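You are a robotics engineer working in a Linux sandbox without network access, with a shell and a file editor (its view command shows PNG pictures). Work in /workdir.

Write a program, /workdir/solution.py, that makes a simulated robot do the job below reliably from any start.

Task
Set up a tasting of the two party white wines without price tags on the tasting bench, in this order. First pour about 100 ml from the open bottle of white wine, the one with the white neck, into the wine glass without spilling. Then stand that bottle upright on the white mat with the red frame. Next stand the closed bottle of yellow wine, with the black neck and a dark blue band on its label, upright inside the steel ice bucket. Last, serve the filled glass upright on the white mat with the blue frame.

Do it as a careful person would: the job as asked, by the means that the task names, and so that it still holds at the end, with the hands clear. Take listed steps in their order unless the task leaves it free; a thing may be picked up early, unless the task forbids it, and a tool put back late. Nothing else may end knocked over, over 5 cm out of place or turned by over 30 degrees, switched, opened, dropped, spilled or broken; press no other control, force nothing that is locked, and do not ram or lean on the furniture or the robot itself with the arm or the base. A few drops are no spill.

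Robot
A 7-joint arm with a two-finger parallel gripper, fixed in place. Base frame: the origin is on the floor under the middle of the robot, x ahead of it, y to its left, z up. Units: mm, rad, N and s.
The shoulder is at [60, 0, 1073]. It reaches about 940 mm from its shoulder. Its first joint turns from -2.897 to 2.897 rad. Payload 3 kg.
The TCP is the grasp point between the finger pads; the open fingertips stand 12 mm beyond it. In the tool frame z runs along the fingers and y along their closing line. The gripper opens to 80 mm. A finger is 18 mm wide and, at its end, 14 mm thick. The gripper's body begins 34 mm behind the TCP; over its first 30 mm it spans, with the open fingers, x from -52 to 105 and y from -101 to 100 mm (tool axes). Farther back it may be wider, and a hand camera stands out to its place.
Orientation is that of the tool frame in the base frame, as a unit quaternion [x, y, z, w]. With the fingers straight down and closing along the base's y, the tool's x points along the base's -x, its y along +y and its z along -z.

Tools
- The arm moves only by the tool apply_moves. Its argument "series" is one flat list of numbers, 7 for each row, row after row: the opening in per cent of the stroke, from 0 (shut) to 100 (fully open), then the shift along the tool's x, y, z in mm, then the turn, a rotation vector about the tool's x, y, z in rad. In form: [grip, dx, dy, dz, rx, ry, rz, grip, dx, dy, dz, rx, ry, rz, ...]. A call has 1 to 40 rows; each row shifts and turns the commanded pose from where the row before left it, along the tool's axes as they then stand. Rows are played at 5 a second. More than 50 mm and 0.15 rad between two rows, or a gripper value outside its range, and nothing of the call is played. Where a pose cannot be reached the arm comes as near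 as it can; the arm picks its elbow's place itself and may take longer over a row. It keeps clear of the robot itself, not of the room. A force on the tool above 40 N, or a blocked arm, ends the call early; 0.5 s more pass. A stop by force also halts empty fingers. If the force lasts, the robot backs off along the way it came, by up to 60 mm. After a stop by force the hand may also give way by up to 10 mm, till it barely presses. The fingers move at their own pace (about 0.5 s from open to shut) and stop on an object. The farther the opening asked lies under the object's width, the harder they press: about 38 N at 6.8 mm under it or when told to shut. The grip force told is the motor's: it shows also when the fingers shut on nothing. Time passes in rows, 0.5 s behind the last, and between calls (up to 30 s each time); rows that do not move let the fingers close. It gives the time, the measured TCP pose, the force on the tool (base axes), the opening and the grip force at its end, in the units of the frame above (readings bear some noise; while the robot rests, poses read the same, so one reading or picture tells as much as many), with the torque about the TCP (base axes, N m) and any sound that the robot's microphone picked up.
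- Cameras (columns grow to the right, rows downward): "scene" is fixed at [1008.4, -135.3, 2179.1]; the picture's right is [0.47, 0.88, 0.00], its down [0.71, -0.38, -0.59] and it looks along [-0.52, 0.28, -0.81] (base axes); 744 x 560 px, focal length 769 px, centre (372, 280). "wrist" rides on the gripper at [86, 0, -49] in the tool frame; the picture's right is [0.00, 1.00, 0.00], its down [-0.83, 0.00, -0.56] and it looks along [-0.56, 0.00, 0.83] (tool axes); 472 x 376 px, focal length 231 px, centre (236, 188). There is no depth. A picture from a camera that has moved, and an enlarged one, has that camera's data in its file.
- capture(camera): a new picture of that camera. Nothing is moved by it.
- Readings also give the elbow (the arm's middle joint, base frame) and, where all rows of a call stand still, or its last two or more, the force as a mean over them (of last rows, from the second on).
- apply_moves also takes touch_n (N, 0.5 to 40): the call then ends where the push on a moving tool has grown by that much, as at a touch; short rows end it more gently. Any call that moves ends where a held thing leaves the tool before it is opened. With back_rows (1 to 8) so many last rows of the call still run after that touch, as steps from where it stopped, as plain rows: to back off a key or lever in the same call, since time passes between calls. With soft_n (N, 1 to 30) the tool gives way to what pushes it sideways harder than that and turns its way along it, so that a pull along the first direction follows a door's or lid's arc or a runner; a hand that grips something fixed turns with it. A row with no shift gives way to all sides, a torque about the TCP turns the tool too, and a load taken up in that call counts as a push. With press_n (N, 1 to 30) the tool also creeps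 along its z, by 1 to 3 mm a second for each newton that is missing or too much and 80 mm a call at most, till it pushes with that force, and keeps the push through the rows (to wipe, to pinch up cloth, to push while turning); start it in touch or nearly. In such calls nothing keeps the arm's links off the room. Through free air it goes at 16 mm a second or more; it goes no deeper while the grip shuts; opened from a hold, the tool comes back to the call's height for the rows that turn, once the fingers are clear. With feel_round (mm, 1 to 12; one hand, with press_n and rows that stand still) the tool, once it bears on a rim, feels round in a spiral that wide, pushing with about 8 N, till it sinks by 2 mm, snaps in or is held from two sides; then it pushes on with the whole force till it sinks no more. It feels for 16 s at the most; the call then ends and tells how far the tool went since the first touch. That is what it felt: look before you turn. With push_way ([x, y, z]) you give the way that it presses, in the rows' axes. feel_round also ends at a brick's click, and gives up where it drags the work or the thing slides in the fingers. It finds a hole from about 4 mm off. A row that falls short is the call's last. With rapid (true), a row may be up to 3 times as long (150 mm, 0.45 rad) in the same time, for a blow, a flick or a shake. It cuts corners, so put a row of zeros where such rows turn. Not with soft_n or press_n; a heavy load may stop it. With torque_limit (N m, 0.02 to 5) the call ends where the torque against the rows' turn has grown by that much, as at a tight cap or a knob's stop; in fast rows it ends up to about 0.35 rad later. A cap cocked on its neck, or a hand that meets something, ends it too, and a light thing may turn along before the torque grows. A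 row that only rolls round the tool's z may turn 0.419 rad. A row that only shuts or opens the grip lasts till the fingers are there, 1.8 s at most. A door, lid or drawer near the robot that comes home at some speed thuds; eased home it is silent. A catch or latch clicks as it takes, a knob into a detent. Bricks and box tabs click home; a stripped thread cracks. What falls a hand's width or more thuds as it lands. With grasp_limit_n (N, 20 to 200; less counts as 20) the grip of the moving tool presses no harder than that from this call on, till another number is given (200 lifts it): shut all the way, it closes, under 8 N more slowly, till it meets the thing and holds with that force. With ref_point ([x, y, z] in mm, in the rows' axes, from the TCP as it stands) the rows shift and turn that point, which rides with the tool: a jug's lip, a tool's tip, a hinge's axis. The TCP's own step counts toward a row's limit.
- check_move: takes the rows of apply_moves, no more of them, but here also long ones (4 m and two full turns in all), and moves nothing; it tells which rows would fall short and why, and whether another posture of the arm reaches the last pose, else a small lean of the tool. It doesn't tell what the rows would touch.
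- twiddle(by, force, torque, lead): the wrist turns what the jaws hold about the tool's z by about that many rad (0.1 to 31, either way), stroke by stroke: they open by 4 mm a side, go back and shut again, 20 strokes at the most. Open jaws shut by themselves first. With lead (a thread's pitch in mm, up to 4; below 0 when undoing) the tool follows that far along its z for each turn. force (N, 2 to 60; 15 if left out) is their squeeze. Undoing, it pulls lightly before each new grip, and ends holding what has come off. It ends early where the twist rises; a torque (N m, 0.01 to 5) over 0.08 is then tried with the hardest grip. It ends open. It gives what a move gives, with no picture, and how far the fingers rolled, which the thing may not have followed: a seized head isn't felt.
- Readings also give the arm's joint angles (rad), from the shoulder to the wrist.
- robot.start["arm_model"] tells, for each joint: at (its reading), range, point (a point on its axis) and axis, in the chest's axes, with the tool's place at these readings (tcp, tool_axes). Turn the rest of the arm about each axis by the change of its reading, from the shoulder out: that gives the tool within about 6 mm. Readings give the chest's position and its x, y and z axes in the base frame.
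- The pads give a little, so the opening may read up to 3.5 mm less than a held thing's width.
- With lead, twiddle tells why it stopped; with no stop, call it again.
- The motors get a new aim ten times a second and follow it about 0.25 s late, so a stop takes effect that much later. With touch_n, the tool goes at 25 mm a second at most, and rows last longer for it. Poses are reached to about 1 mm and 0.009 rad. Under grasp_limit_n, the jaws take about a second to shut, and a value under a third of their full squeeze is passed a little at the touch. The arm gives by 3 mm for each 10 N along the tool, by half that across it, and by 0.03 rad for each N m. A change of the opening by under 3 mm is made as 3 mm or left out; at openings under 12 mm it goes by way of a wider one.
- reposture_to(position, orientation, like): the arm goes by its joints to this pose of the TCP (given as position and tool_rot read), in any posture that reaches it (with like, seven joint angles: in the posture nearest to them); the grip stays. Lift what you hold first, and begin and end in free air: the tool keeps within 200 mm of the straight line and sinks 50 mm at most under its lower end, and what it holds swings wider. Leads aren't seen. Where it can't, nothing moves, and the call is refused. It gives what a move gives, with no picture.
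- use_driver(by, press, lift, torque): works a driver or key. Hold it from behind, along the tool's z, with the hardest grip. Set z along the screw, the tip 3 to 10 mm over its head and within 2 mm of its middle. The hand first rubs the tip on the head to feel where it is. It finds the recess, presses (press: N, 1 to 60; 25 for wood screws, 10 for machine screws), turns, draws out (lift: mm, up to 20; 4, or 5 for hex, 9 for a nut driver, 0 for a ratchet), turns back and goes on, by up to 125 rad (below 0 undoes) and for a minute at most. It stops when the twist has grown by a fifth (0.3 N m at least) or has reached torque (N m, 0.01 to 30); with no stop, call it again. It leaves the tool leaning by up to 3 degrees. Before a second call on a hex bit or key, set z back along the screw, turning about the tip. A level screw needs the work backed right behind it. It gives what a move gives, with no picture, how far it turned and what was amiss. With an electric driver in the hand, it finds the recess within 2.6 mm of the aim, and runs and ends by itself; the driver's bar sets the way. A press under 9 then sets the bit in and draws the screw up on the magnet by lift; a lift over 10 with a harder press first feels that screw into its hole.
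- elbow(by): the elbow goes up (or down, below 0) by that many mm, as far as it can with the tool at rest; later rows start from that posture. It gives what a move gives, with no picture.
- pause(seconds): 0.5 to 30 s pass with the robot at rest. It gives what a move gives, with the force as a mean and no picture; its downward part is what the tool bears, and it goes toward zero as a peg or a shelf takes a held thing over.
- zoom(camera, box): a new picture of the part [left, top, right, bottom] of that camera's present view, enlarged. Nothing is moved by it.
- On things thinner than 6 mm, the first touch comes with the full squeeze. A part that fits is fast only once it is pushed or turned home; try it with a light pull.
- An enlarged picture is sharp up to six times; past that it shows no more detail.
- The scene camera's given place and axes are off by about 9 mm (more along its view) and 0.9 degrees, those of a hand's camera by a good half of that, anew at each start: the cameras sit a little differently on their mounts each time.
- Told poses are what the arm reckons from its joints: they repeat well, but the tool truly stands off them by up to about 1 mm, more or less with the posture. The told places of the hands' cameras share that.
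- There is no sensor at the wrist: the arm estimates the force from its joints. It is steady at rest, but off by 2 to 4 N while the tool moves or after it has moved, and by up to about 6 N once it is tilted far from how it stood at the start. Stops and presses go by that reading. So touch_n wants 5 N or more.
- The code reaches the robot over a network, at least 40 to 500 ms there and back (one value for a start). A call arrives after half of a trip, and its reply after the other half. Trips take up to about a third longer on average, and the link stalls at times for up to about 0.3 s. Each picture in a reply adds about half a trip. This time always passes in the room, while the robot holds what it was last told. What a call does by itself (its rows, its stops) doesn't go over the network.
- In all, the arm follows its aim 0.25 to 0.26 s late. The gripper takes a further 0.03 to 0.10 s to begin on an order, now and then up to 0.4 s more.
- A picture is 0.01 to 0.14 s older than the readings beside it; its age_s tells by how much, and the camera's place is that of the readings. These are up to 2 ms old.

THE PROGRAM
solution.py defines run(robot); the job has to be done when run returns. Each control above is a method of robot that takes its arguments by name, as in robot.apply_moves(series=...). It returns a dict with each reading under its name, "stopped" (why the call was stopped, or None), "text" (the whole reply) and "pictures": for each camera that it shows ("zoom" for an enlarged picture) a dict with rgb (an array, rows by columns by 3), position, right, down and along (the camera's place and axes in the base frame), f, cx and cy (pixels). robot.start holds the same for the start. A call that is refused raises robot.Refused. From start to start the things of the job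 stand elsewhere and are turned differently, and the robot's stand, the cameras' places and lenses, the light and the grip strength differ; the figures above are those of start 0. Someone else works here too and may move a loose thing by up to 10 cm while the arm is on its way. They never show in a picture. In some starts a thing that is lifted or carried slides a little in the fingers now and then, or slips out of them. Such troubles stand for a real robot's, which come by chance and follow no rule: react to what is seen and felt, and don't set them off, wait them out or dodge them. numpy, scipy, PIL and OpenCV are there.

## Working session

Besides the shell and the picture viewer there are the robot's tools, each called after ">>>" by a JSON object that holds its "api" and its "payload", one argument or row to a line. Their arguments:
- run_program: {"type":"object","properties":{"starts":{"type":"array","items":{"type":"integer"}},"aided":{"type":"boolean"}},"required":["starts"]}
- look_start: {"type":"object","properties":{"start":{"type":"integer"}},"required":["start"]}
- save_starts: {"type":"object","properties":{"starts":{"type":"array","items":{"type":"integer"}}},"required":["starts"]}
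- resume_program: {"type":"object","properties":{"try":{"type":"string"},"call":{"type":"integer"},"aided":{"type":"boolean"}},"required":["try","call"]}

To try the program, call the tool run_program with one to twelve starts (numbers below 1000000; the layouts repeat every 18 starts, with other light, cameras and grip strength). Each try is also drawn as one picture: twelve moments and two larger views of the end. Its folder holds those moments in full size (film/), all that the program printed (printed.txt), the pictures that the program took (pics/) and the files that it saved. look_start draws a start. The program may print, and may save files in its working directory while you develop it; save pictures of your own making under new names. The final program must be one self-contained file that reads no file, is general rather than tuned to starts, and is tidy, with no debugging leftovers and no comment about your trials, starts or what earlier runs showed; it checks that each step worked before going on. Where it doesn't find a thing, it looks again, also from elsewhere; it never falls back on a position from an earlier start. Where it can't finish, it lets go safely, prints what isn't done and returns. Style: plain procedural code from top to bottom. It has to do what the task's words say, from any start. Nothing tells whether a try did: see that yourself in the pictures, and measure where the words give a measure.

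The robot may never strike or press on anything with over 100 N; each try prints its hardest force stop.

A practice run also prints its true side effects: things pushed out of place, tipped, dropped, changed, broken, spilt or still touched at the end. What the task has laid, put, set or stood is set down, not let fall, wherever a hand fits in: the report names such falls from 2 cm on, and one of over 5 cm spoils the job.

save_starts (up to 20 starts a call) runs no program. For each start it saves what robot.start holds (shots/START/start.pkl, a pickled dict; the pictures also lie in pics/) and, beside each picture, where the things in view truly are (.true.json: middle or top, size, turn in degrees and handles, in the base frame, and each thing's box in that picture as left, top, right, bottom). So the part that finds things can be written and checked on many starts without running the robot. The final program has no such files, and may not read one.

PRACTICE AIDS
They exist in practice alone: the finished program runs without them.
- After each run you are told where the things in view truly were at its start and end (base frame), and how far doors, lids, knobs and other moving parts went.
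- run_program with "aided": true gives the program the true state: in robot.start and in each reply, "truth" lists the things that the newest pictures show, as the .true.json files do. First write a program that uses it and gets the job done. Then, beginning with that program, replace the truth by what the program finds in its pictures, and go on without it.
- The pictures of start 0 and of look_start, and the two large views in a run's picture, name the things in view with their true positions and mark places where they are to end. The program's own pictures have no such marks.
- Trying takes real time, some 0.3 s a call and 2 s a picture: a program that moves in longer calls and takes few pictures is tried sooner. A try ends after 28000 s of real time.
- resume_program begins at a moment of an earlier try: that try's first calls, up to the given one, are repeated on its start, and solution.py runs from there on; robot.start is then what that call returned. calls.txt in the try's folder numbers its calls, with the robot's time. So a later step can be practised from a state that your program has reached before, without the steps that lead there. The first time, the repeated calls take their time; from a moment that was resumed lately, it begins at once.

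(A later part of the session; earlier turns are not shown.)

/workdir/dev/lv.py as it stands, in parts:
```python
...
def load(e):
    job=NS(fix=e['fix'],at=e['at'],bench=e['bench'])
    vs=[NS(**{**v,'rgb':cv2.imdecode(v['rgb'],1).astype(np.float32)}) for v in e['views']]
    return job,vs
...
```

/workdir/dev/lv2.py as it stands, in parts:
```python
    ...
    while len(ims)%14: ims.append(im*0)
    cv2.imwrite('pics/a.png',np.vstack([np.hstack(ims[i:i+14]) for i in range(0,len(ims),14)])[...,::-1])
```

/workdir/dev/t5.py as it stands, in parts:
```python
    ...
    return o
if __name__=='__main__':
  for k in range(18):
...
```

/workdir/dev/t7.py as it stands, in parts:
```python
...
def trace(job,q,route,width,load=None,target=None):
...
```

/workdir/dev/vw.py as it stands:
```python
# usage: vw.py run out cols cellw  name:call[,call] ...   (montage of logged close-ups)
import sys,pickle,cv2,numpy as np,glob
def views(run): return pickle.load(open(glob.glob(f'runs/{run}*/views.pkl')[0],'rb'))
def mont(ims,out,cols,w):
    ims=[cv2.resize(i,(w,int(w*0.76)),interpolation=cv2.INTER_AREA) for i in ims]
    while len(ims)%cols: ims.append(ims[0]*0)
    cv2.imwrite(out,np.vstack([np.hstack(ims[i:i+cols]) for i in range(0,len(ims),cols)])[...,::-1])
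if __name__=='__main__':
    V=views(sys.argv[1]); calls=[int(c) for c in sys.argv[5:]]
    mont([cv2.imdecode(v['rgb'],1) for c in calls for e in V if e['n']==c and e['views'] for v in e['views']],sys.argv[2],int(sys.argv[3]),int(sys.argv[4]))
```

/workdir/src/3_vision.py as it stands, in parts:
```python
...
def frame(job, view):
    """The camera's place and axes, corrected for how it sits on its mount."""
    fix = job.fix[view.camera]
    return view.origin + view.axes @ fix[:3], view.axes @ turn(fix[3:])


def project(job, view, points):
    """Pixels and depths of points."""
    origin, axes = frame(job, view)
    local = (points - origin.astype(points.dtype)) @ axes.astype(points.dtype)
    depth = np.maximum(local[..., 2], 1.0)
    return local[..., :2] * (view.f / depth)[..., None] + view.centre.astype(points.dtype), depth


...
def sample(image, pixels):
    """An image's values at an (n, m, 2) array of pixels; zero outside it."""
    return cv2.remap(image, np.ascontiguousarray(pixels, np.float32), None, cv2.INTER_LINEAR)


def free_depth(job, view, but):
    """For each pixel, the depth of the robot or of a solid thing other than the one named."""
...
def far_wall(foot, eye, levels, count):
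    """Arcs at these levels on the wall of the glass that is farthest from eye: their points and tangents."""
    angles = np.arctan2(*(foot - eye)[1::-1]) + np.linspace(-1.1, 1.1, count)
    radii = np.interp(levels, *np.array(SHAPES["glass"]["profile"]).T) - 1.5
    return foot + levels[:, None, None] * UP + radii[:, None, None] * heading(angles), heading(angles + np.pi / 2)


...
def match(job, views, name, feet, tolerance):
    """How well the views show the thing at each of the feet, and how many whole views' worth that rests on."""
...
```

>>> {"api": "run_program", "payload": {
  "starts": [39,40,42,44,45,46,47,48,49,50,51,53],
  "aided": true
}}

```text
start 39: the program ran to its end; ended at 250 s after 233 calls; force stops 0; side effects: none; picture: runs/018_start39/film.png
truly, at the start (base frame, mm): white wine bottle middle [134.0, 476.0, 1076.0], turned -7.0 degrees; wine glass middle [257.0, 339.0, 1032.0], turned 30.0 degrees; beer mat middle [241.0, 535.0, 931.0], turned 20.0 degrees; white wine bottle middle [566.0, -1.0, 1078.0], turned 155.0 degrees; ice bucket top [641.0, 222.0, 934.0], turned 135.0 degrees; beer mat middle [374.0, 435.0, 931.0], turned 35.0 degrees
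truly, at the end (base frame, mm): white wine bottle middle [241.0, 538.0, 1078.0], turned -7.0 degrees; wine glass middle [373.0, 437.0, 1034.0], turned -6.0 degrees; beer mat middle [241.0, 535.0, 931.0], turned 20.0 degrees; white wine bottle middle [648.0, 226.0, 1082.0], turned -170.0 degrees; beer mat middle [374.0, 435.0, 931.0], turned 35.0 degrees
truly, parts that move: ice bucket handle turns from 93 (shut) to -93 (open) degrees: 93 at the start, 93 to 93 on the way, 93 at the end
poured 97 real 1827s

start 40: the program ran to its end; ended at 268 s after 236 calls; force stops 0; side effects: none; picture: runs/018_start40/film.png
truly, at the start (base frame, mm): white wine bottle middle [142.0, 448.0, 1076.0], turned 47.0 degrees; wine glass middle [398.0, 375.0, 1032.0], turned 23.0 degrees; beer mat middle [193.0, 547.0, 931.0], turned -81.0 degrees; white wine bottle middle [399.0, 173.0, 1078.0], turned -30.0 degrees; ice bucket top [568.0, 243.0, 934.0], turned 135.0 degrees; beer mat middle [219.0, 354.0, 931.0], turned -134.0 degrees
truly, at the end (base frame, mm): white wine bottle middle [192.0, 548.0, 1078.0], turned 66.0 degrees; wine glass middle [219.0, 354.0, 1034.0], turned 12.0 degrees; beer mat middle [193.0, 547.0, 931.0], turned -81.0 degrees; white wine bottle middle [573.0, 245.0, 1082.0], turned -1.0 degrees; beer mat middle [219.0, 354.0, 931.0], turned -134.0 degrees
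truly, parts that move: ice bucket handle turns from 93 (shut) to -93 (open) degrees: 93 at the start, 93 to 93 on the way, 93 at the end
poured 101 real 1774s

start 42: the program ran to its end; ended at 269 s after 251 calls; force stops 0; side effects: none; picture: runs/018_start42/film.png
truly, at the start (base frame, mm): white wine bottle middle [180.0, 520.0, 1076.0], turned -53.0 degrees; wine glass middle [334.0, 404.0, 1032.0], turned -117.0 degrees; beer mat middle [257.0, 689.0, 931.0], turned -43.0 degrees; white wine bottle middle [500.0, 228.0, 1078.0], turned -124.0 degrees; ice bucket top [649.0, 395.0, 934.0], turned 135.0 degrees; beer mat middle [414.0, 470.0, 931.0], turned -137.0 degrees
truly, at the end (base frame, mm): white wine bottle middle [255.0, 689.0, 1078.0], turned -10.0 degrees; wine glass middle [413.0, 471.0, 1034.0], turned -97.0 degrees; beer mat middle [257.0, 689.0, 931.0], turned -43.0 degrees; white wine bottle middle [652.0, 397.0, 1082.0], turned -93.0 degrees; beer mat middle [414.0, 470.0, 931.0], turned -137.0 degrees
truly, parts that move: ice bucket handle turns from 93 (shut) to -93 (open) degrees: 93 at the start, 93 to 93 on the way, 93 at the end
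poured 100 real 1612s

start 44: the program ran to its end; ended at 377 s after 288 calls; force stops 0; side effects: none; picture: runs/018_start44/film.png
truly, at the start (base frame, mm): white wine bottle middle [47.0, 518.0, 1076.0], turned 153.0 degrees; wine glass middle [143.0, 595.0, 1032.0], turned 122.0 degrees; beer mat middle [274.0, 682.0, 931.0], turned -87.0 degrees; white wine bottle middle [308.0, 233.0, 1078.0], turned 131.0 degrees; ice bucket top [501.0, 362.0, 934.0], turned 135.0 degrees; beer mat middle [199.0, 375.0, 931.0], turned -48.0 degrees
truly, at the end (base frame, mm): white wine bottle middle [275.0, 683.0, 1078.0], turned 178.0 degrees; wine glass middle [202.0, 374.0, 1034.0], turned 77.0 degrees; beer mat middle [274.0, 682.0, 931.0], turned -87.0 degrees; white wine bottle middle [504.0, 363.0, 1082.0], turned 158.0 degrees; beer mat middle [199.0, 375.0, 931.0], turned -48.0 degrees
truly, parts that move: ice bucket handle turns from 93 (shut) to -93 (open) degrees: 93 at the start, 93 to 93 on the way, 93 at the end
poured 98 real 1815s

start 45: the program ran to its end; ended at 282 s after 249 calls; force stops 0; side effects: none; picture: runs/018_start45/film.png
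truly, at the start (base frame, mm): white wine bottle middle [216.0, 532.0, 1076.0], turned 96.0 degrees; wine glass middle [329.0, 459.0, 1032.0], turned 145.0 degrees; beer mat middle [409.0, 659.0, 931.0], turned 154.0 degrees; white wine bottle middle [495.0, 197.0, 1078.0], turned -74.0 degrees; beer mat middle [305.0, 327.0, 931.0], turned 131.0 degrees
truly, at the end (base frame, mm): white wine bottle middle [408.0, 664.0, 1078.0], turned 99.0 degrees; wine glass middle [305.0, 328.0, 1034.0], turned 116.0 degrees; beer mat middle [409.0, 659.0, 931.0], turned 154.0 degrees; white wine bottle middle [660.0, 333.0, 1082.0], turned -40.0 degrees; beer mat middle [305.0, 327.0, 931.0], turned 131.0 degrees
truly, parts that move: ice bucket handle turns from 93 (shut) to -93 (open) degrees: 93 at the start, 93 to 93 on the way, 93 at the end; kitchen scale tare button slides from 0 (shut) to 2 (open) mm: -0 at the start, -0 to -0 on the way, -0 at the end
poured 96 real 1591s

start 46: the program ran to its end; ended at 289 s after 222 calls; force stops 0; side effects: none; picture: runs/018_start46/film.png
truly, at the start (base frame, mm): white wine bottle middle [192.0, 542.0, 1076.0], turned -5.0 degrees; wine glass middle [410.0, 556.0, 1032.0], turned 39.0 degrees; beer mat middle [273.0, 648.0, 931.0], turned -131.0 degrees; white wine bottle middle [602.0, 141.0, 1078.0], turned 88.0 degrees; ice bucket top [639.0, 397.0, 934.0], turned 53.0 degrees; beer mat middle [391.0, 401.0, 931.0], turned 137.0 degrees
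truly, at the end (base frame, mm): white wine bottle middle [275.0, 649.0, 1078.0], turned 28.0 degrees; wine glass middle [392.0, 401.0, 1034.0], turned 54.0 degrees; beer mat middle [273.0, 648.0, 931.0], turned -130.0 degrees; white wine bottle middle [643.0, 399.0, 1082.0], turned 138.0 degrees; beer mat middle [391.0, 401.0, 931.0], turned 138.0 degrees
truly, parts that move: ice bucket handle turns from 93 (shut) to -93 (open) degrees: 93 at the start, 93 to 93 on the way, 93 at the end
poured 90 real 1624s

start 47: the program ran to its end; ended at 315 s after 240 calls; force stops 0; side effects: none; picture: runs/018_start47/film.png
truly, at the start (base frame, mm): white wine bottle middle [604.0, 240.0, 1076.0], turned 114.0 degrees; wine glass middle [508.0, 131.0, 1032.0], turned 169.0 degrees; beer mat middle [705.0, 310.0, 931.0], turned -85.0 degrees; white wine bottle middle [496.0, -295.0, 1078.0], turned -14.0 degrees; ice bucket top [754.0, -192.0, 934.0], turned 75.0 degrees; beer mat middle [560.0, -49.0, 931.0], turned 75.0 degrees
truly, at the end (base frame, mm): white wine bottle middle [706.0, 309.0, 1078.0], turned 138.0 degrees; wine glass middle [561.0, -50.0, 1034.0], turned 155.0 degrees; beer mat middle [705.0, 310.0, 931.0], turned -85.0 degrees; white wine bottle middle [756.0, -195.0, 1082.0], turned 18.0 degrees; beer mat middle [560.0, -49.0, 931.0], turned 75.0 degrees
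truly, parts that move: ice bucket handle turns from 93 (shut) to -93 (open) degrees: 93 at the start, 93 to 93 on the way, 93 at the end
poured 98 real 1675s

start 48: the program ran to its end; ended at 256 s after 232 calls; force stops 0; side effects: none; picture: runs/018_start48/film.png
truly, at the start (base frame, mm): white wine bottle middle [124.0, 539.0, 1076.0], turned -63.0 degrees; wine glass middle [223.0, 440.0, 1032.0], turned 14.0 degrees; beer mat middle [254.0, 682.0, 931.0], turned 73.0 degrees; white wine bottle middle [507.0, 103.0, 1078.0], turned -147.0 degrees; ice bucket top [588.0, 378.0, 934.0], turned 48.0 degrees; beer mat middle [293.0, 349.0, 931.0], turned -59.0 degrees
truly, at the end (base frame, mm): white wine bottle middle [254.0, 683.0, 1078.0], turned -49.0 degrees; wine glass middle [292.0, 350.0, 1034.0], turned 1.0 degrees; beer mat middle [254.0, 682.0, 931.0], turned 73.0 degrees; white wine bottle middle [592.0, 377.0, 1082.0], turned -102.0 degrees; beer mat middle [293.0, 349.0, 931.0], turned -59.0 degrees
truly, parts that move: ice bucket handle turns from 93 (shut) to -93 (open) degrees: 93 at the start, 93 to 93 on the way, 93 at the end
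poured 95 real 1529s

start 49: the program ran to its end; ended at 272 s after 227 calls; force stops 0; side effects: none; picture: runs/018_start49/film.png
truly, at the start (base frame, mm): white wine bottle middle [81.0, 571.0, 1076.0], turned 25.0 degrees; wine glass middle [426.0, 493.0, 1032.0], turned -75.0 degrees; beer mat middle [352.0, 636.0, 931.0], turned 51.0 degrees; white wine bottle middle [607.0, 91.0, 1078.0], turned -8.0 degrees; beer mat middle [378.0, 280.0, 931.0], turned -41.0 degrees
truly, at the end (base frame, mm): white wine bottle middle [348.0, 633.0, 1078.0], turned 30.0 degrees; wine glass middle [378.0, 280.0, 1034.0], turned -154.0 degrees; beer mat middle [352.0, 636.0, 931.0], turned 51.0 degrees; white wine bottle middle [576.0, 317.0, 1082.0], turned 1.0 degrees; beer mat middle [378.0, 280.0, 931.0], turned -41.0 degrees
truly, parts that move: ice bucket handle turns from 93 (shut) to -93 (open) degrees: 93 at the start, 93 to 93 on the way, 93 at the end; kitchen scale tare button slides from 0 (shut) to 2 (open) mm: -0 at the start, -0 to -0 on the way, -0 at the end
poured 98 real 1777s

start 50: the program ran to its end; ended at 357 s after 306 calls; force stops 0; side effects: none; picture: runs/018_start50/film.png
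truly, at the start (base frame, mm): white wine bottle middle [115.0, 593.0, 1076.0], turned 80.0 degrees; wine glass middle [188.0, 482.0, 1032.0], turned -15.0 degrees; beer mat middle [296.0, 716.0, 931.0], turned -154.0 degrees; white wine bottle middle [563.0, 194.0, 1078.0], turned -97.0 degrees; ice bucket top [610.0, 426.0, 934.0], turned 135.0 degrees; beer mat middle [401.0, 486.0, 931.0], turned 120.0 degrees
truly, at the end (base frame, mm): white wine bottle middle [297.0, 716.0, 1078.0], turned 52.0 degrees; wine glass middle [401.0, 486.0, 1034.0], turned 1.0 degrees; beer mat middle [296.0, 716.0, 931.0], turned -154.0 degrees; white wine bottle middle [611.0, 428.0, 1082.0], turned -50.0 degrees; beer mat middle [401.0, 486.0, 931.0], turned 120.0 degrees
truly, parts that move: ice bucket handle turns from 93 (shut) to -93 (open) degrees: 93 at the start, 93 to 93 on the way, 93 at the end
poured 113 real 1967s

start 51: the program ran to its end; ended at 317 s after 233 calls; force stops 0; side effects: none; picture: runs/018_start51/film.png
truly, at the start (base frame, mm): white wine bottle middle [154.0, 560.0, 1076.0], turned 0.0 degrees; wine glass middle [252.0, 477.0, 1032.0], turned -3.0 degrees; beer mat middle [308.0, 607.0, 931.0], turned -40.0 degrees; white wine bottle middle [442.0, 179.0, 1078.0], turned -39.0 degrees; ice bucket top [630.0, 390.0, 934.0], turned 45.0 degrees; beer mat middle [320.0, 336.0, 931.0], turned 145.0 degrees
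truly, at the end (base frame, mm): white wine bottle middle [306.0, 607.0, 1078.0], turned -22.0 degrees; wine glass middle [320.0, 335.0, 1034.0], turned -34.0 degrees; beer mat middle [308.0, 607.0, 931.0], turned -40.0 degrees; white wine bottle middle [629.0, 388.0, 1082.0], turned 4.0 degrees; beer mat middle [320.0, 336.0, 931.0], turned 145.0 degrees
truly, parts that move: ice bucket handle turns from 93 (shut) to -93 (open) degrees: 93 at the start, 93 to 93 on the way, 93 at the end
poured 95 real 1909s

start 53: the program ran to its end; ended at 395 s after 274 calls; force stops 0; side effects: none; picture: runs/018_start53/film.png
truly, at the start (base frame, mm): white wine bottle middle [176.0, 715.0, 1076.0], turned -177.0 degrees; wine glass middle [147.0, 533.0, 1032.0], turned -51.0 degrees; beer mat middle [299.0, 670.0, 931.0], turned -43.0 degrees; white wine bottle middle [339.0, 218.0, 1078.0], turned -96.0 degrees; ice bucket top [491.0, 372.0, 934.0], turned 135.0 degrees; beer mat middle [215.0, 393.0, 931.0], turned -89.0 degrees; ice bucket handle middle [537.0, 416.0, 1097.0], turned to 93.0 degrees (shut 93.0, open -93.0); ice bucket middle [491.0, 372.0, 1025.0], turned 135.0 degrees
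truly, at the end (base frame, mm): white wine bottle middle [296.0, 669.0, 1078.0], turned 166.0 degrees; wine glass middle [215.0, 393.0, 1034.0], turned -79.0 degrees; beer mat middle [299.0, 670.0, 931.0], turned -43.0 degrees; white wine bottle middle [493.0, 372.0, 1082.0], turned -71.0 degrees; beer mat middle [215.0, 393.0, 931.0], turned -89.0 degrees
truly, parts that move: ice bucket handle turns from 93 (shut) to -93 (open) degrees: 93 at the start, 93 to 93 on the way, 93 at the end
poured 98 real 1821s
```

```bash
cd /workdir
cat > dev/sm.sh <<'E'
#!/bin/sh
# summary of pours
for d in runs/$1_start*; do echo -n "${d##*start}: "; awk '/flow tilt/{t=$3;r=$7} /^   seen/{ if ($4!=0 || $2!="None") printf "%.1f/%s/%s/%s ",t,r,$4,$2}' $d/trace.txt | sed 's/None/-/g'; echo; done
E
chmod +x dev/sm.sh; dev/sm.sh 018; for d in runs/018_start*; do echo -n "${d##*start}: "; grep -E "MOVED|INHAND|Traceback" $d/trace.txt | sed -e 's/ *MOVED/M/; s/ *INHAND/I/; s/ bottle//; s/  */ /g; s/at call/@/; s/\. / /g; s/tilt /t/' | tr '\n' ';'; echo; done
```

```text
39: 79.3/4.64/27.1/- 80.7/8.83/73.1/- 80.7/1.28/78.6/- 81.1/1.58/86.6/- 81.3/0.99/91.7/82.2 81.7/1.68/90.7/- 81.7/0.29/92.0/97.2 
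40: 79.3/3.62/27.4/- 80.7/4.93/52.5/51.9 81.4/5.57/80.9/- 81.4/0.98/85.2/- 81.7/0.78/89.2/- 81.9/2.31/101.2/- 
42: 85.0/6.37/33.1/25.8 86.0/7.12/62.8/- 86.2/2.79/77.3/78.0 86.5/4.08/99.6/- 
44: -80.7/2.40/14.9/- -81.9/5.82/51.0/- -82.5/0.94/56.8/- -83.5/6.95/99.9/82.2 -83.5/3.81/102.7/98.3 
45: 85.0/6.36/43.8/31.5 86.0/4.05/58.6/80.0 86.0/2.81/93.5/96.1 
46: -80.7/2.89/17.4/- -81.9/5.57/50.8/- -82.5/2.57/66.4/50.1 -83.5/6.36/89.5/- 
47: 84.0/6.13/39.3/41.2 84.8/3.34/64.0/68.0 85.2/4.66/98.3/- 
48: 81.9/5.76/38.9/- 82.8/4.58/63.2/- 83.2/1.81/72.6/95.0 
49: -77.5/2.15/17.4/- -79.3/2.44/30.8/19.5 -80.7/3.27/37.2/51.0 -81.6/4.80/76.4/81.1 -81.6/1.55/88.1/88.6 -81.8/0.84/93.1/- -81.8/0.88/97.1/98.3 
50: 83.0/3.01/17.1/- 84.0/4.78/44.4/26.4 85.0/6.38/63.4/- 85.3/4.00/86.6/- 85.3/0.54/89.2/- 85.5/0.89/94.4/- 85.5/0.27/95.7/113.3 
51: 77.5/2.11/14.7/- 79.3/3.63/39.8/32.2 80.7/3.69/56.6/- 81.5/1.82/69.1/80.0 81.8/1.70/91.5/86.5 81.9/1.34/95.5/- 
53: 83.0/5.22/47.0/- 83.7/4.43/83.3/- 83.7/2.45/97.6/- 
39: I open [30.3 -0.3 5 ] t0;I open [26.3 -0.1 6 ] t1;I closed [-102.9 -0.9 33.3] t0;I glass [35.4 -1.4 4 ] t1;
40: I open [31.2 -0.3 3.7] t1;I closed [-102.6 -0.5 32.1] t1;I glass [35.3 0.1 4.4] t0;
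42: I open [31.6 0.4 3.9] t0;I closed [-103 -0.4 31.3] t0;I closed [-109.6 0.4 32.2] t0;I glass [35.7 0 5.1] t0;
44: I open [30.6 0.6 6.5] t0;I open [25.1 -0.5 7.1] t0;I open [-103.3 -0 33.9] t0;I open [-105.5 1.2 33 ] t0;I closed [-103.1 -0.1 32.7] t0;I glass [36 0.7 7.1] t0;
45: I open [31.5 0.4 4.6] t0;M open [ 408 661 1078.] -> [ 408 664 1078.] t0 @ 167;I closed [-103.3 0.9 32.2] t0;I glass [35.8 0.8 5.9] t0;
46: I open [31.6 -0.4 6.1] t0;I closed [-103.7 -0.4 31.1] t1;I glass [35.1 0.4 5.3] t0;
47: I open [31 -0.2 4 ] t0;I closed [-103.3 0.1 31.1] t0;I closed [-133.7 -0.9 43.2] t0;I glass [35.5 -0.4 4.6] t0;
48: I open [31.4 -0.1 4.2] t0;I closed [-103.3 0.3 30.8] t0;I glass [35.9 0.3 3.4] t0;
49: M open [ 81 571 1076.] -> [ 81 569 1076.] t0 @ 59;I open [31 0 5.] t1;I open [27.6 0 3.8] t66;I open [21.8 -0.2 2.7] t0;M open [ 348 637 1078.] -> [ 348 633 1078.] t0 @ 147;I closed [-103.1 -0.4 33.5] t0;I closed [-105.7 0.2 34.3] t1;I glass [35.8 -0.4 5.2] t0;I glass [15.1 0 4.9] t0;
50: I open [31.3 0.8 5.1] t0;I open [-105.3 0.1 32.9] t1;I closed [-102.6 0.3 31.3] t0;I glass [34.9 -0.4 5.3] t0;
51: I open [31.6 -0 5.3] t0;I open [-7.6 0.6 5.2] t0;M open [ 308 607 1079.] -> [ 306 607 1078.] t0 @ 151;I closed [-102.6 -0.4 32.3] t0;I closed [-105.8 0.2 32.3] t0;I glass [35 -0.1 6.6] t0;
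53: I open [31.4 -0.1 4.3] t1;I open [-105.6 -0.3 31.4] t0;I closed [-103.3 0.4 32.9] t0;I glass [34.4 0.2 5.1] t0;
```

```bash
cd /workdir; cat > dev/lv3.py <<'E'
import sys; sys.path.insert(0,'dev'); from lv import *
def unwrap(job,v,foot,z=np.arange(100,150,.25)):
    P,_=far_wall(foot,frame(job,v)[0],z,100); px,d=project(job,v,P)
    return sample(v.rgb,px),sample(free_depth(job,v,'glass'),px)>d
def pours(run): return [e for e in views(run) if e['name']=='glass' and e['reach']==12 and e['views']]
if __name__=='__main__':
    rows=[]
    for run in sys.argv[1:]:
        E=pours(run); E=E[:1]+E[-9:]; ims=[]
        for e in E:
            job,vs=load(e); im,vis=unwrap(job,vs[0],e['foot']); im[~vis]*=.5
            im=cv2.resize(np.clip(im[::-1]*1.3,0,255).astype(np.uint8),(150,200)); cv2.putText(im,run[9:]+':%d'%e['n'],(2,12),0,.4,(0,255,255)); ims.append(im)
        rows.append(np.hstack(ims+[im*0]*(10-len(ims))))
    cv2.imwrite('pics/a.png',np.vstack(rows)[...,::-1])
E
python dev/lv3.py 018_start39 018_start40 018_start42 018_start46 018_start48 018_start50 018_start53
```

```text
(no output)
```

View /workdir/pics/a.png

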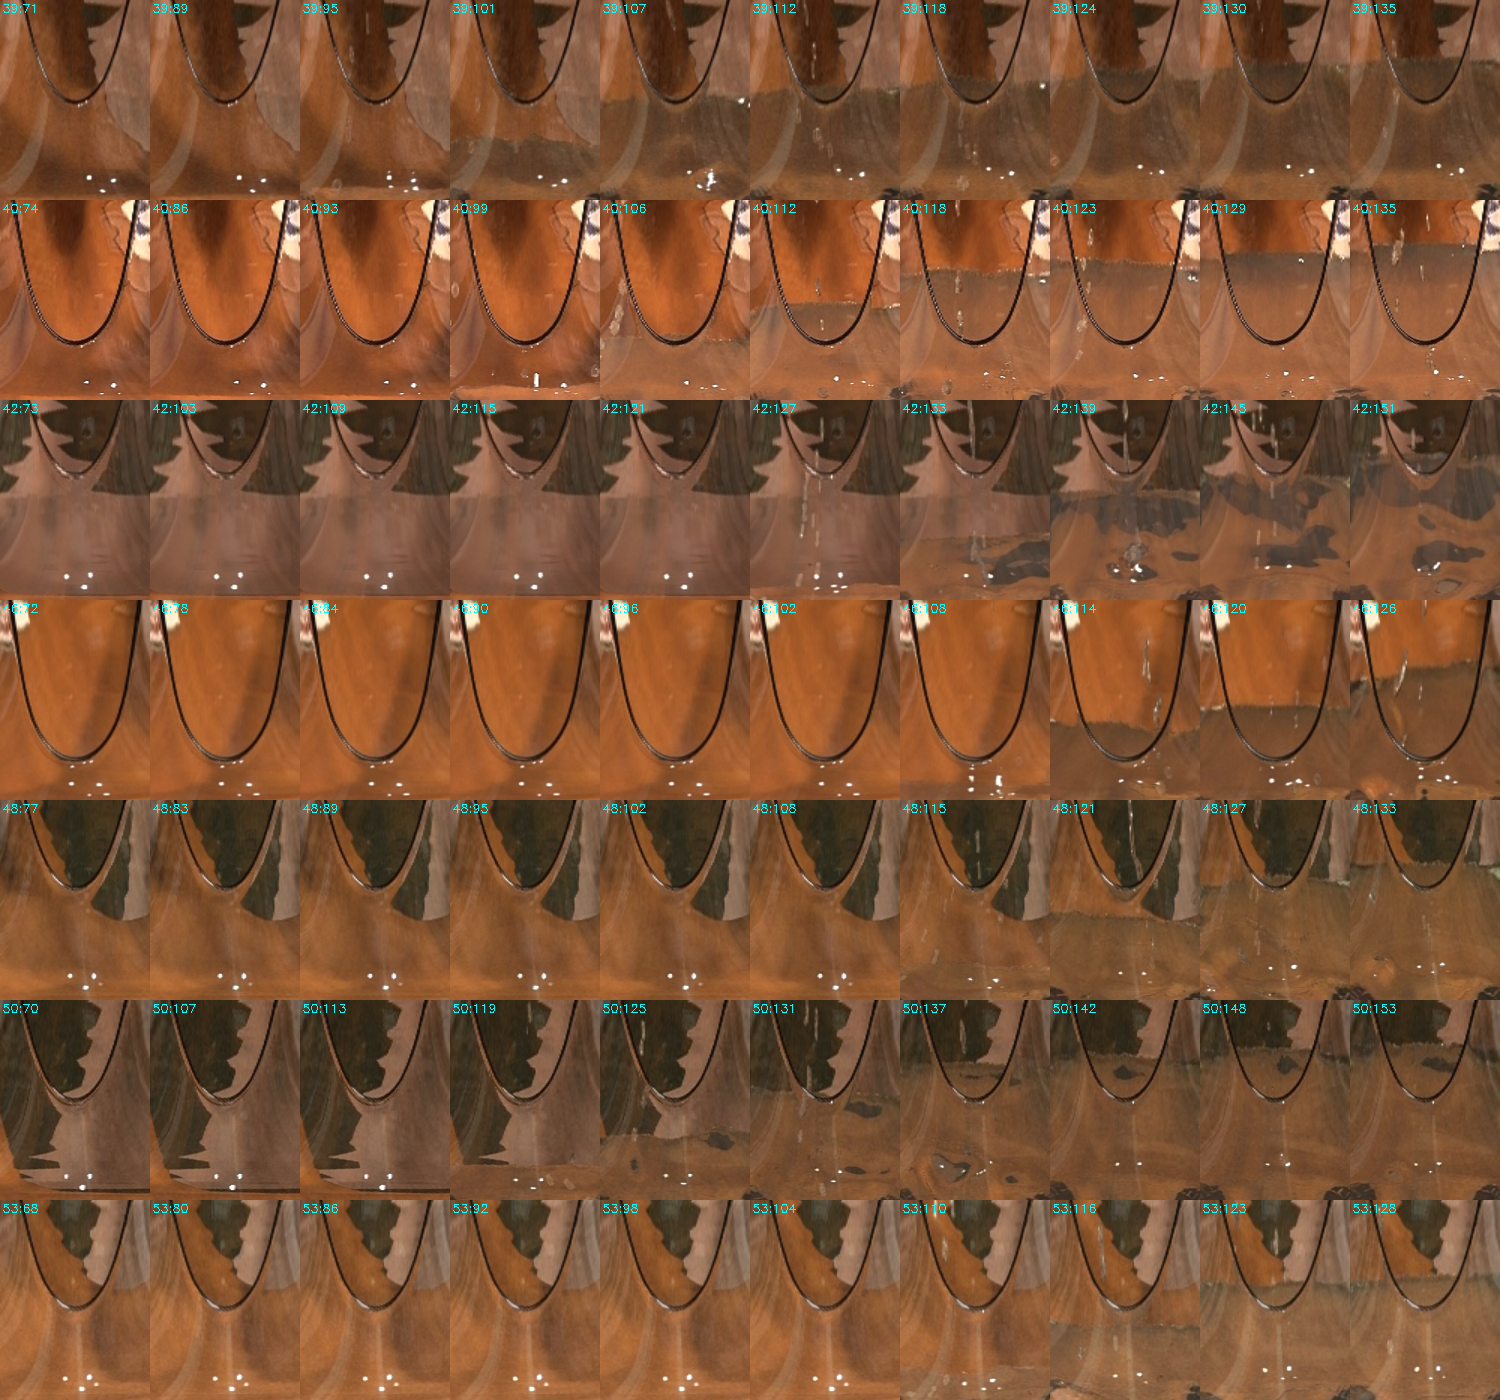

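```bash
cd /workdir; cat > dev/lv4.py <<'E'
import sys; sys.path.insert(0,'dev'); from lv3 import *
Z=np.arange(100,170,.5)
def wall(job,v,foot):
    P,_=far_wall(foot,frame(job,v)[0],Z,60); px,d=project(job,v,P)
    im=sample(cv2.GaussianBlur(np.log(v.rgb+15),(0,0),.0004*v.f),px); im[sample(free_depth(job,v,'glass'),px)<d]=np.nan
    return im
def level(im,ref):
    d=im-ref; ok=np.isfinite(d[...,0]); d=np.nan_to_num(d)
    lum=d.mean(-1,keepdims=True); ch=np.linalg.norm(d-lum,axis=-1)
    D=np.clip((ch+.25*abs(lum[...,0]))/.12,0,1)
    row=(D*ok).sum(1)/np.maximum(ok.sum(1),1)
    k=np.r_[np.ones(12),0,-np.ones(12)]/12
    s=np.correlate(row,k,'valid'); i=s.argmax()
    return Z[12:-12][i],s[i],row[i+24:].mean() if i+24<len(row) else 0
if __name__=='__main__':
  for d in sorted(glob.glob(f'runs/{sys.argv[1]}_start*')):
    run=d[5:]; E=pours(run); out=''
    for i,e in enumerate(E):
        job,vs=load(e); im=wall(job,vs[0],e['foot'])
        if i==0: ref=im; continue
        z,s,ab=level(im,ref); out+=' %.1f/%d'%(z,s*100) if s>.2 else ' (%d)'%(s*100)
    print(run[9:],out)
E
python dev/lv4.py 018; python dev/lv.py $(ls runs | grep ^018) >/dev/null
```

```text
39  (2) (10) (10) 106.0/39 115.5/70 125.5/50 128.0/51 130.0/54 132.5/58 134.5/62 136.0/61
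40  (2) (6) (8) 106.0/35 116.0/53 125.0/63 133.0/58 135.5/51 138.0/48 140.0/45
42  (3) (2) (2) (1) (2) (2) (4) (3) 106.0/42 115.5/64 127.5/61 131.0/59 136.5/53
44  (5) (6) (6) (5) (6) 106.0/68 119.0/65 122.0/60 132.5/57 136.5/64
45  (2) (2) (2) (4) (5) (3) (4) (5) 106.0/71 118.5/56 132.0/68 136.0/67
46  (1) (1) (1) (0) (1) 106.0/57 120.0/70 124.5/81 134.5/66
47  (1) (5) (7) (10) (11) (11) (12) 106.0/28 122.0/52 129.5/53 137.5/53
48  (2) (3) (5) (6) (8) 108.5/63 121.0/48 131.5/45 135.0/58
49  (1) (1) (1) 106.0/53 114.0/79 124.0/75 132.5/65 134.5/62 136.5/61 136.5/61
50  (1) (2) (2) (2) (3) (4) (3) 109.0/75 116.0/70 126.5/49 134.0/52 136.0/56 138.0/56 139.0/60
51  (2) (3) (3) 109.5/58 119.0/68 127.5/65 131.5/62 134.5/61 137.0/60
53  (1) (2) (3) (7) (5) (6) 108.0/72 119.5/44 130.0/63 131.5/63
```

View /workdir/pics/a.png

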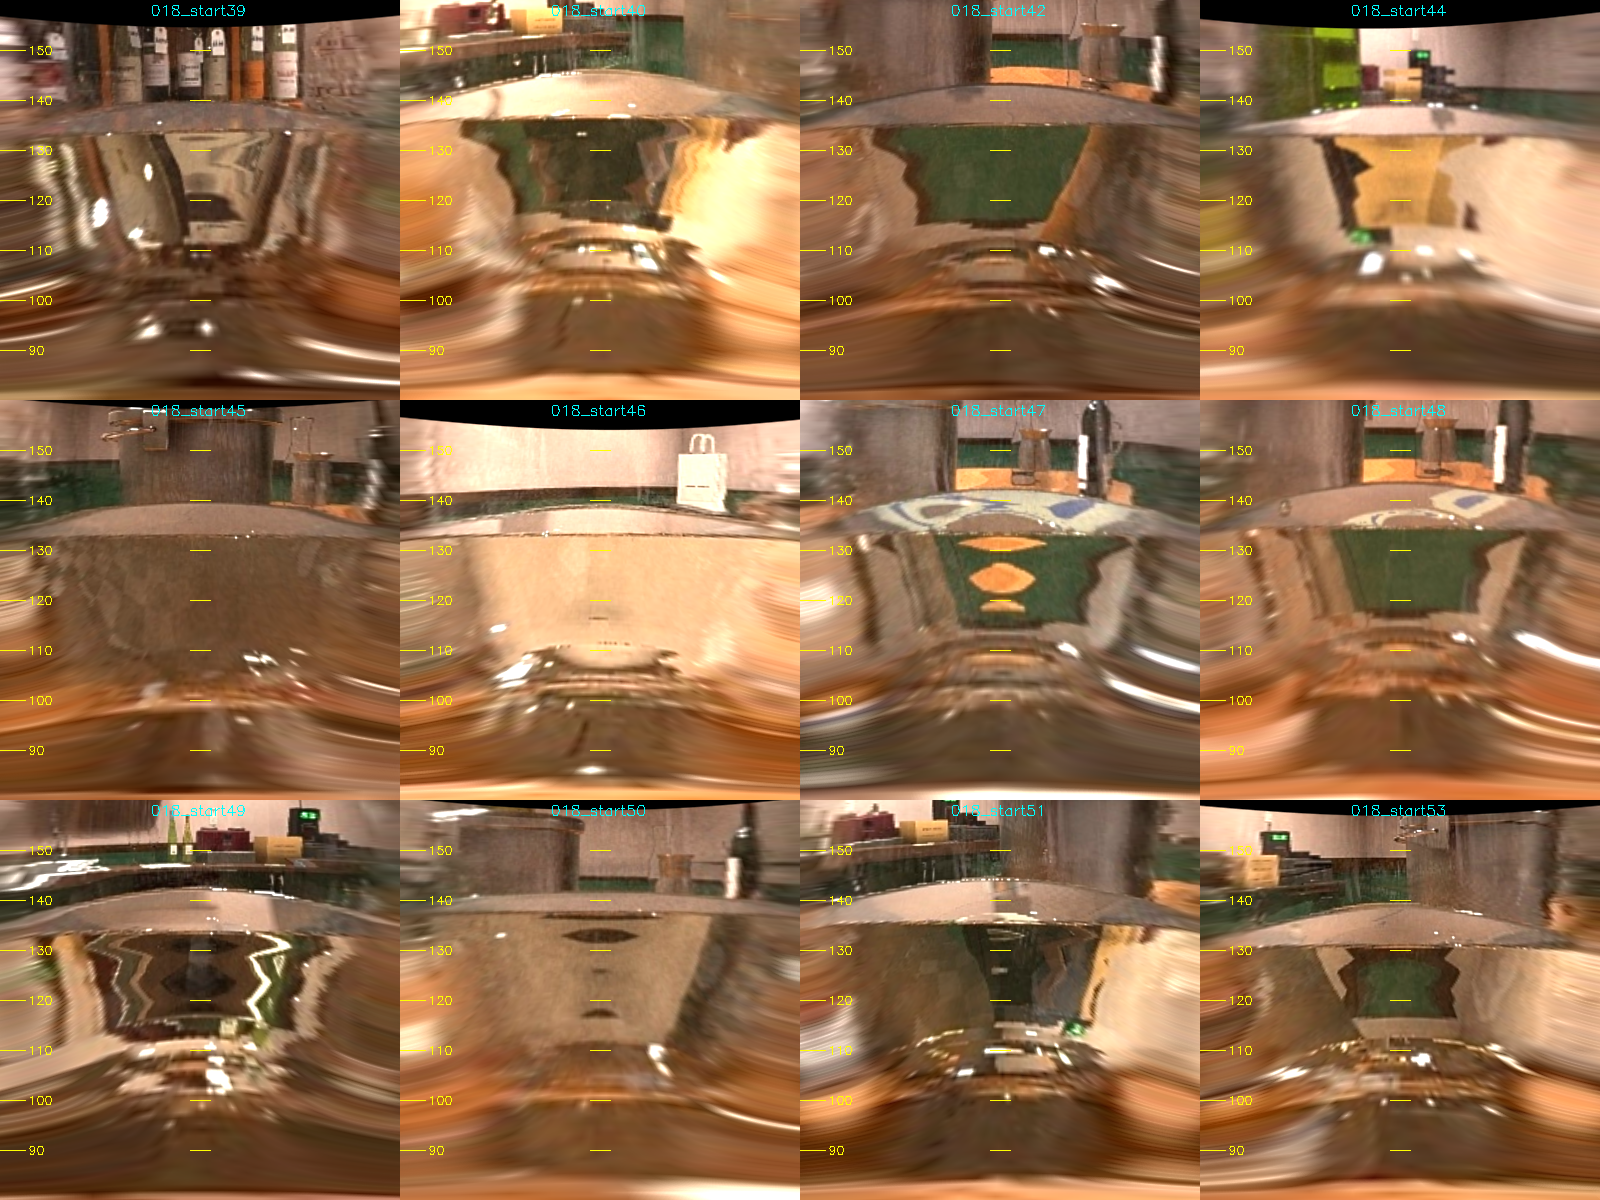

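```bash
cd /workdir; cat > dev/lv5.py <<'E'
import re,glob,numpy as np
lev={39:133.5,40:136.5,42:135,44:133,45:133,46:133,47:133.3,48:134.3,49:133.5,50:137.5,51:135,53:130.7}
nflow={39:8,40:7,42:5,44:5,45:4,46:4,47:4,48:4,49:7,50:7,51:6,53:4}
res=[]
for s in lev:
    L=open(f'runs/018_start{s}/trace.txt').read().split('\n')
    i0=[i for i,l in enumerate(L) if l.startswith('>> pour')][0]; i1=[i for i,l in enumerate(L) if l.startswith('   seen')][-1]
    segs=[[]]
    for l in L[i0:i1]:
        m=re.match(r'# \d+ (\w+) \d+ t ([\d.]+) \[.*?\] F \[(.*?)\]',l)
        if m and m[1]=='pause': segs[-1].append([float(m[2]),*map(float,m[3].split(','))])
        elif l.startswith('   flow'): segs.append([])
    segs=[np.array(x) for x in segs if x]
    tot=0; n=nflow[s]
    for a,b in zip(segs[-n-1:-1],segs[-n:]):
        ok=np.linalg.norm(b[:,1:3]-b[-1,1:3],axis=1)<.09
        tot+=np.polyfit(b[ok,0],b[ok,3],1)[0]/.00973*(b[-1,0]-a[-1,0])
    res.append(tot-(lev[s]-134)*4.4); print(s,lev[s],'weighed %.0f'%tot,'at134 %.0f'%res[-1],'cycle %.1f rest %.1f'%(b[-1,0]-a[-1,0],b[-1,0]-b[0,0]))
print(np.mean(res),np.std(res))
E
python dev/lv5.py; python - <<'E'
import sys; sys.path.insert(0,'/workdir/dev'); import os; os.chdir('/workdir')
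from vw import *
ims=[]
for run in ('018_start39','018_start49','018_start51','018_start47'):
    H=[e for e in views(run) if e['name']=='held']
    sel={'018_start39':[1,3,4,7],'018_start49':[1,3,4,10],'018_start51':[1,3,4,9],'018_start47':[1,4,6,7]}[run]
    print(run,[(e['n'],e['load']['name'][0]) for e in H])
    ims+=[cv2.imdecode(H[i]['views'][0]['rgb'],1) for i in sel]
mont(ims,'pics/a.png',4,450)
E
```

```text
39 133.5 weighed 102 at134 104 cycle 4.3 rest 3.1
40 136.5 weighed 102 at134 91 cycle 5.2 rest 3.2
42 135 weighed 101 at134 96 cycle 5.3 rest 3.2
44 133 weighed 120 at134 125 cycle 5.4 rest 3.7
45 133 weighed 84 at134 89 cycle 4.8 rest 3.4
46 133 weighed 106 at134 110 cycle 6.2 rest 3.7
47 133.3 weighed 92 at134 95 cycle 6.5 rest 3.9
48 134.3 weighed 73 at134 71 cycle 5.2 rest 3.2
49 133.5 weighed 84 at134 86 cycle 4.5 rest 3.2
50 137.5 weighed 114 at134 98 cycle 4.9 rest 3.5
51 135 weighed 97 at134 93 cycle 6.7 rest 3.9
53 130.7 weighed 98 at134 112 cycle 5.8 rest 3.9
97.49732246470053 13.355288284304166
018_start39 [(57, 'o'), (59, 'o'), (67, 'o'), (70, 'o'), (146, 'o'), (178, 'c'), (180, 'c'), (186, 'c'), (215, 'g'), (217, 'g'), (221, 'g')]
018_start49 [(60, 'o'), (62, 'o'), (69, 'o'), (72, 'o'), (142, 'o'), (175, 'c'), (177, 'c'), (183, 'c'), (210, 'g'), (212, 'g'), (215, 'g')]
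018_start51 [(60, 'o'), (62, 'o'), (73, 'o'), (76, 'o'), (146, 'o'), (178, 'c'), (180, 'c'), (186, 'c'), (215, 'g'), (217, 'g'), (221, 'g')]
018_start47 [(59, 'o'), (61, 'o'), (70, 'o'), (73, 'o'), (153, 'o'), (185, 'c'), (187, 'c'), (193, 'c'), (222, 'g'), (224, 'g'), (228, 'g')]
```

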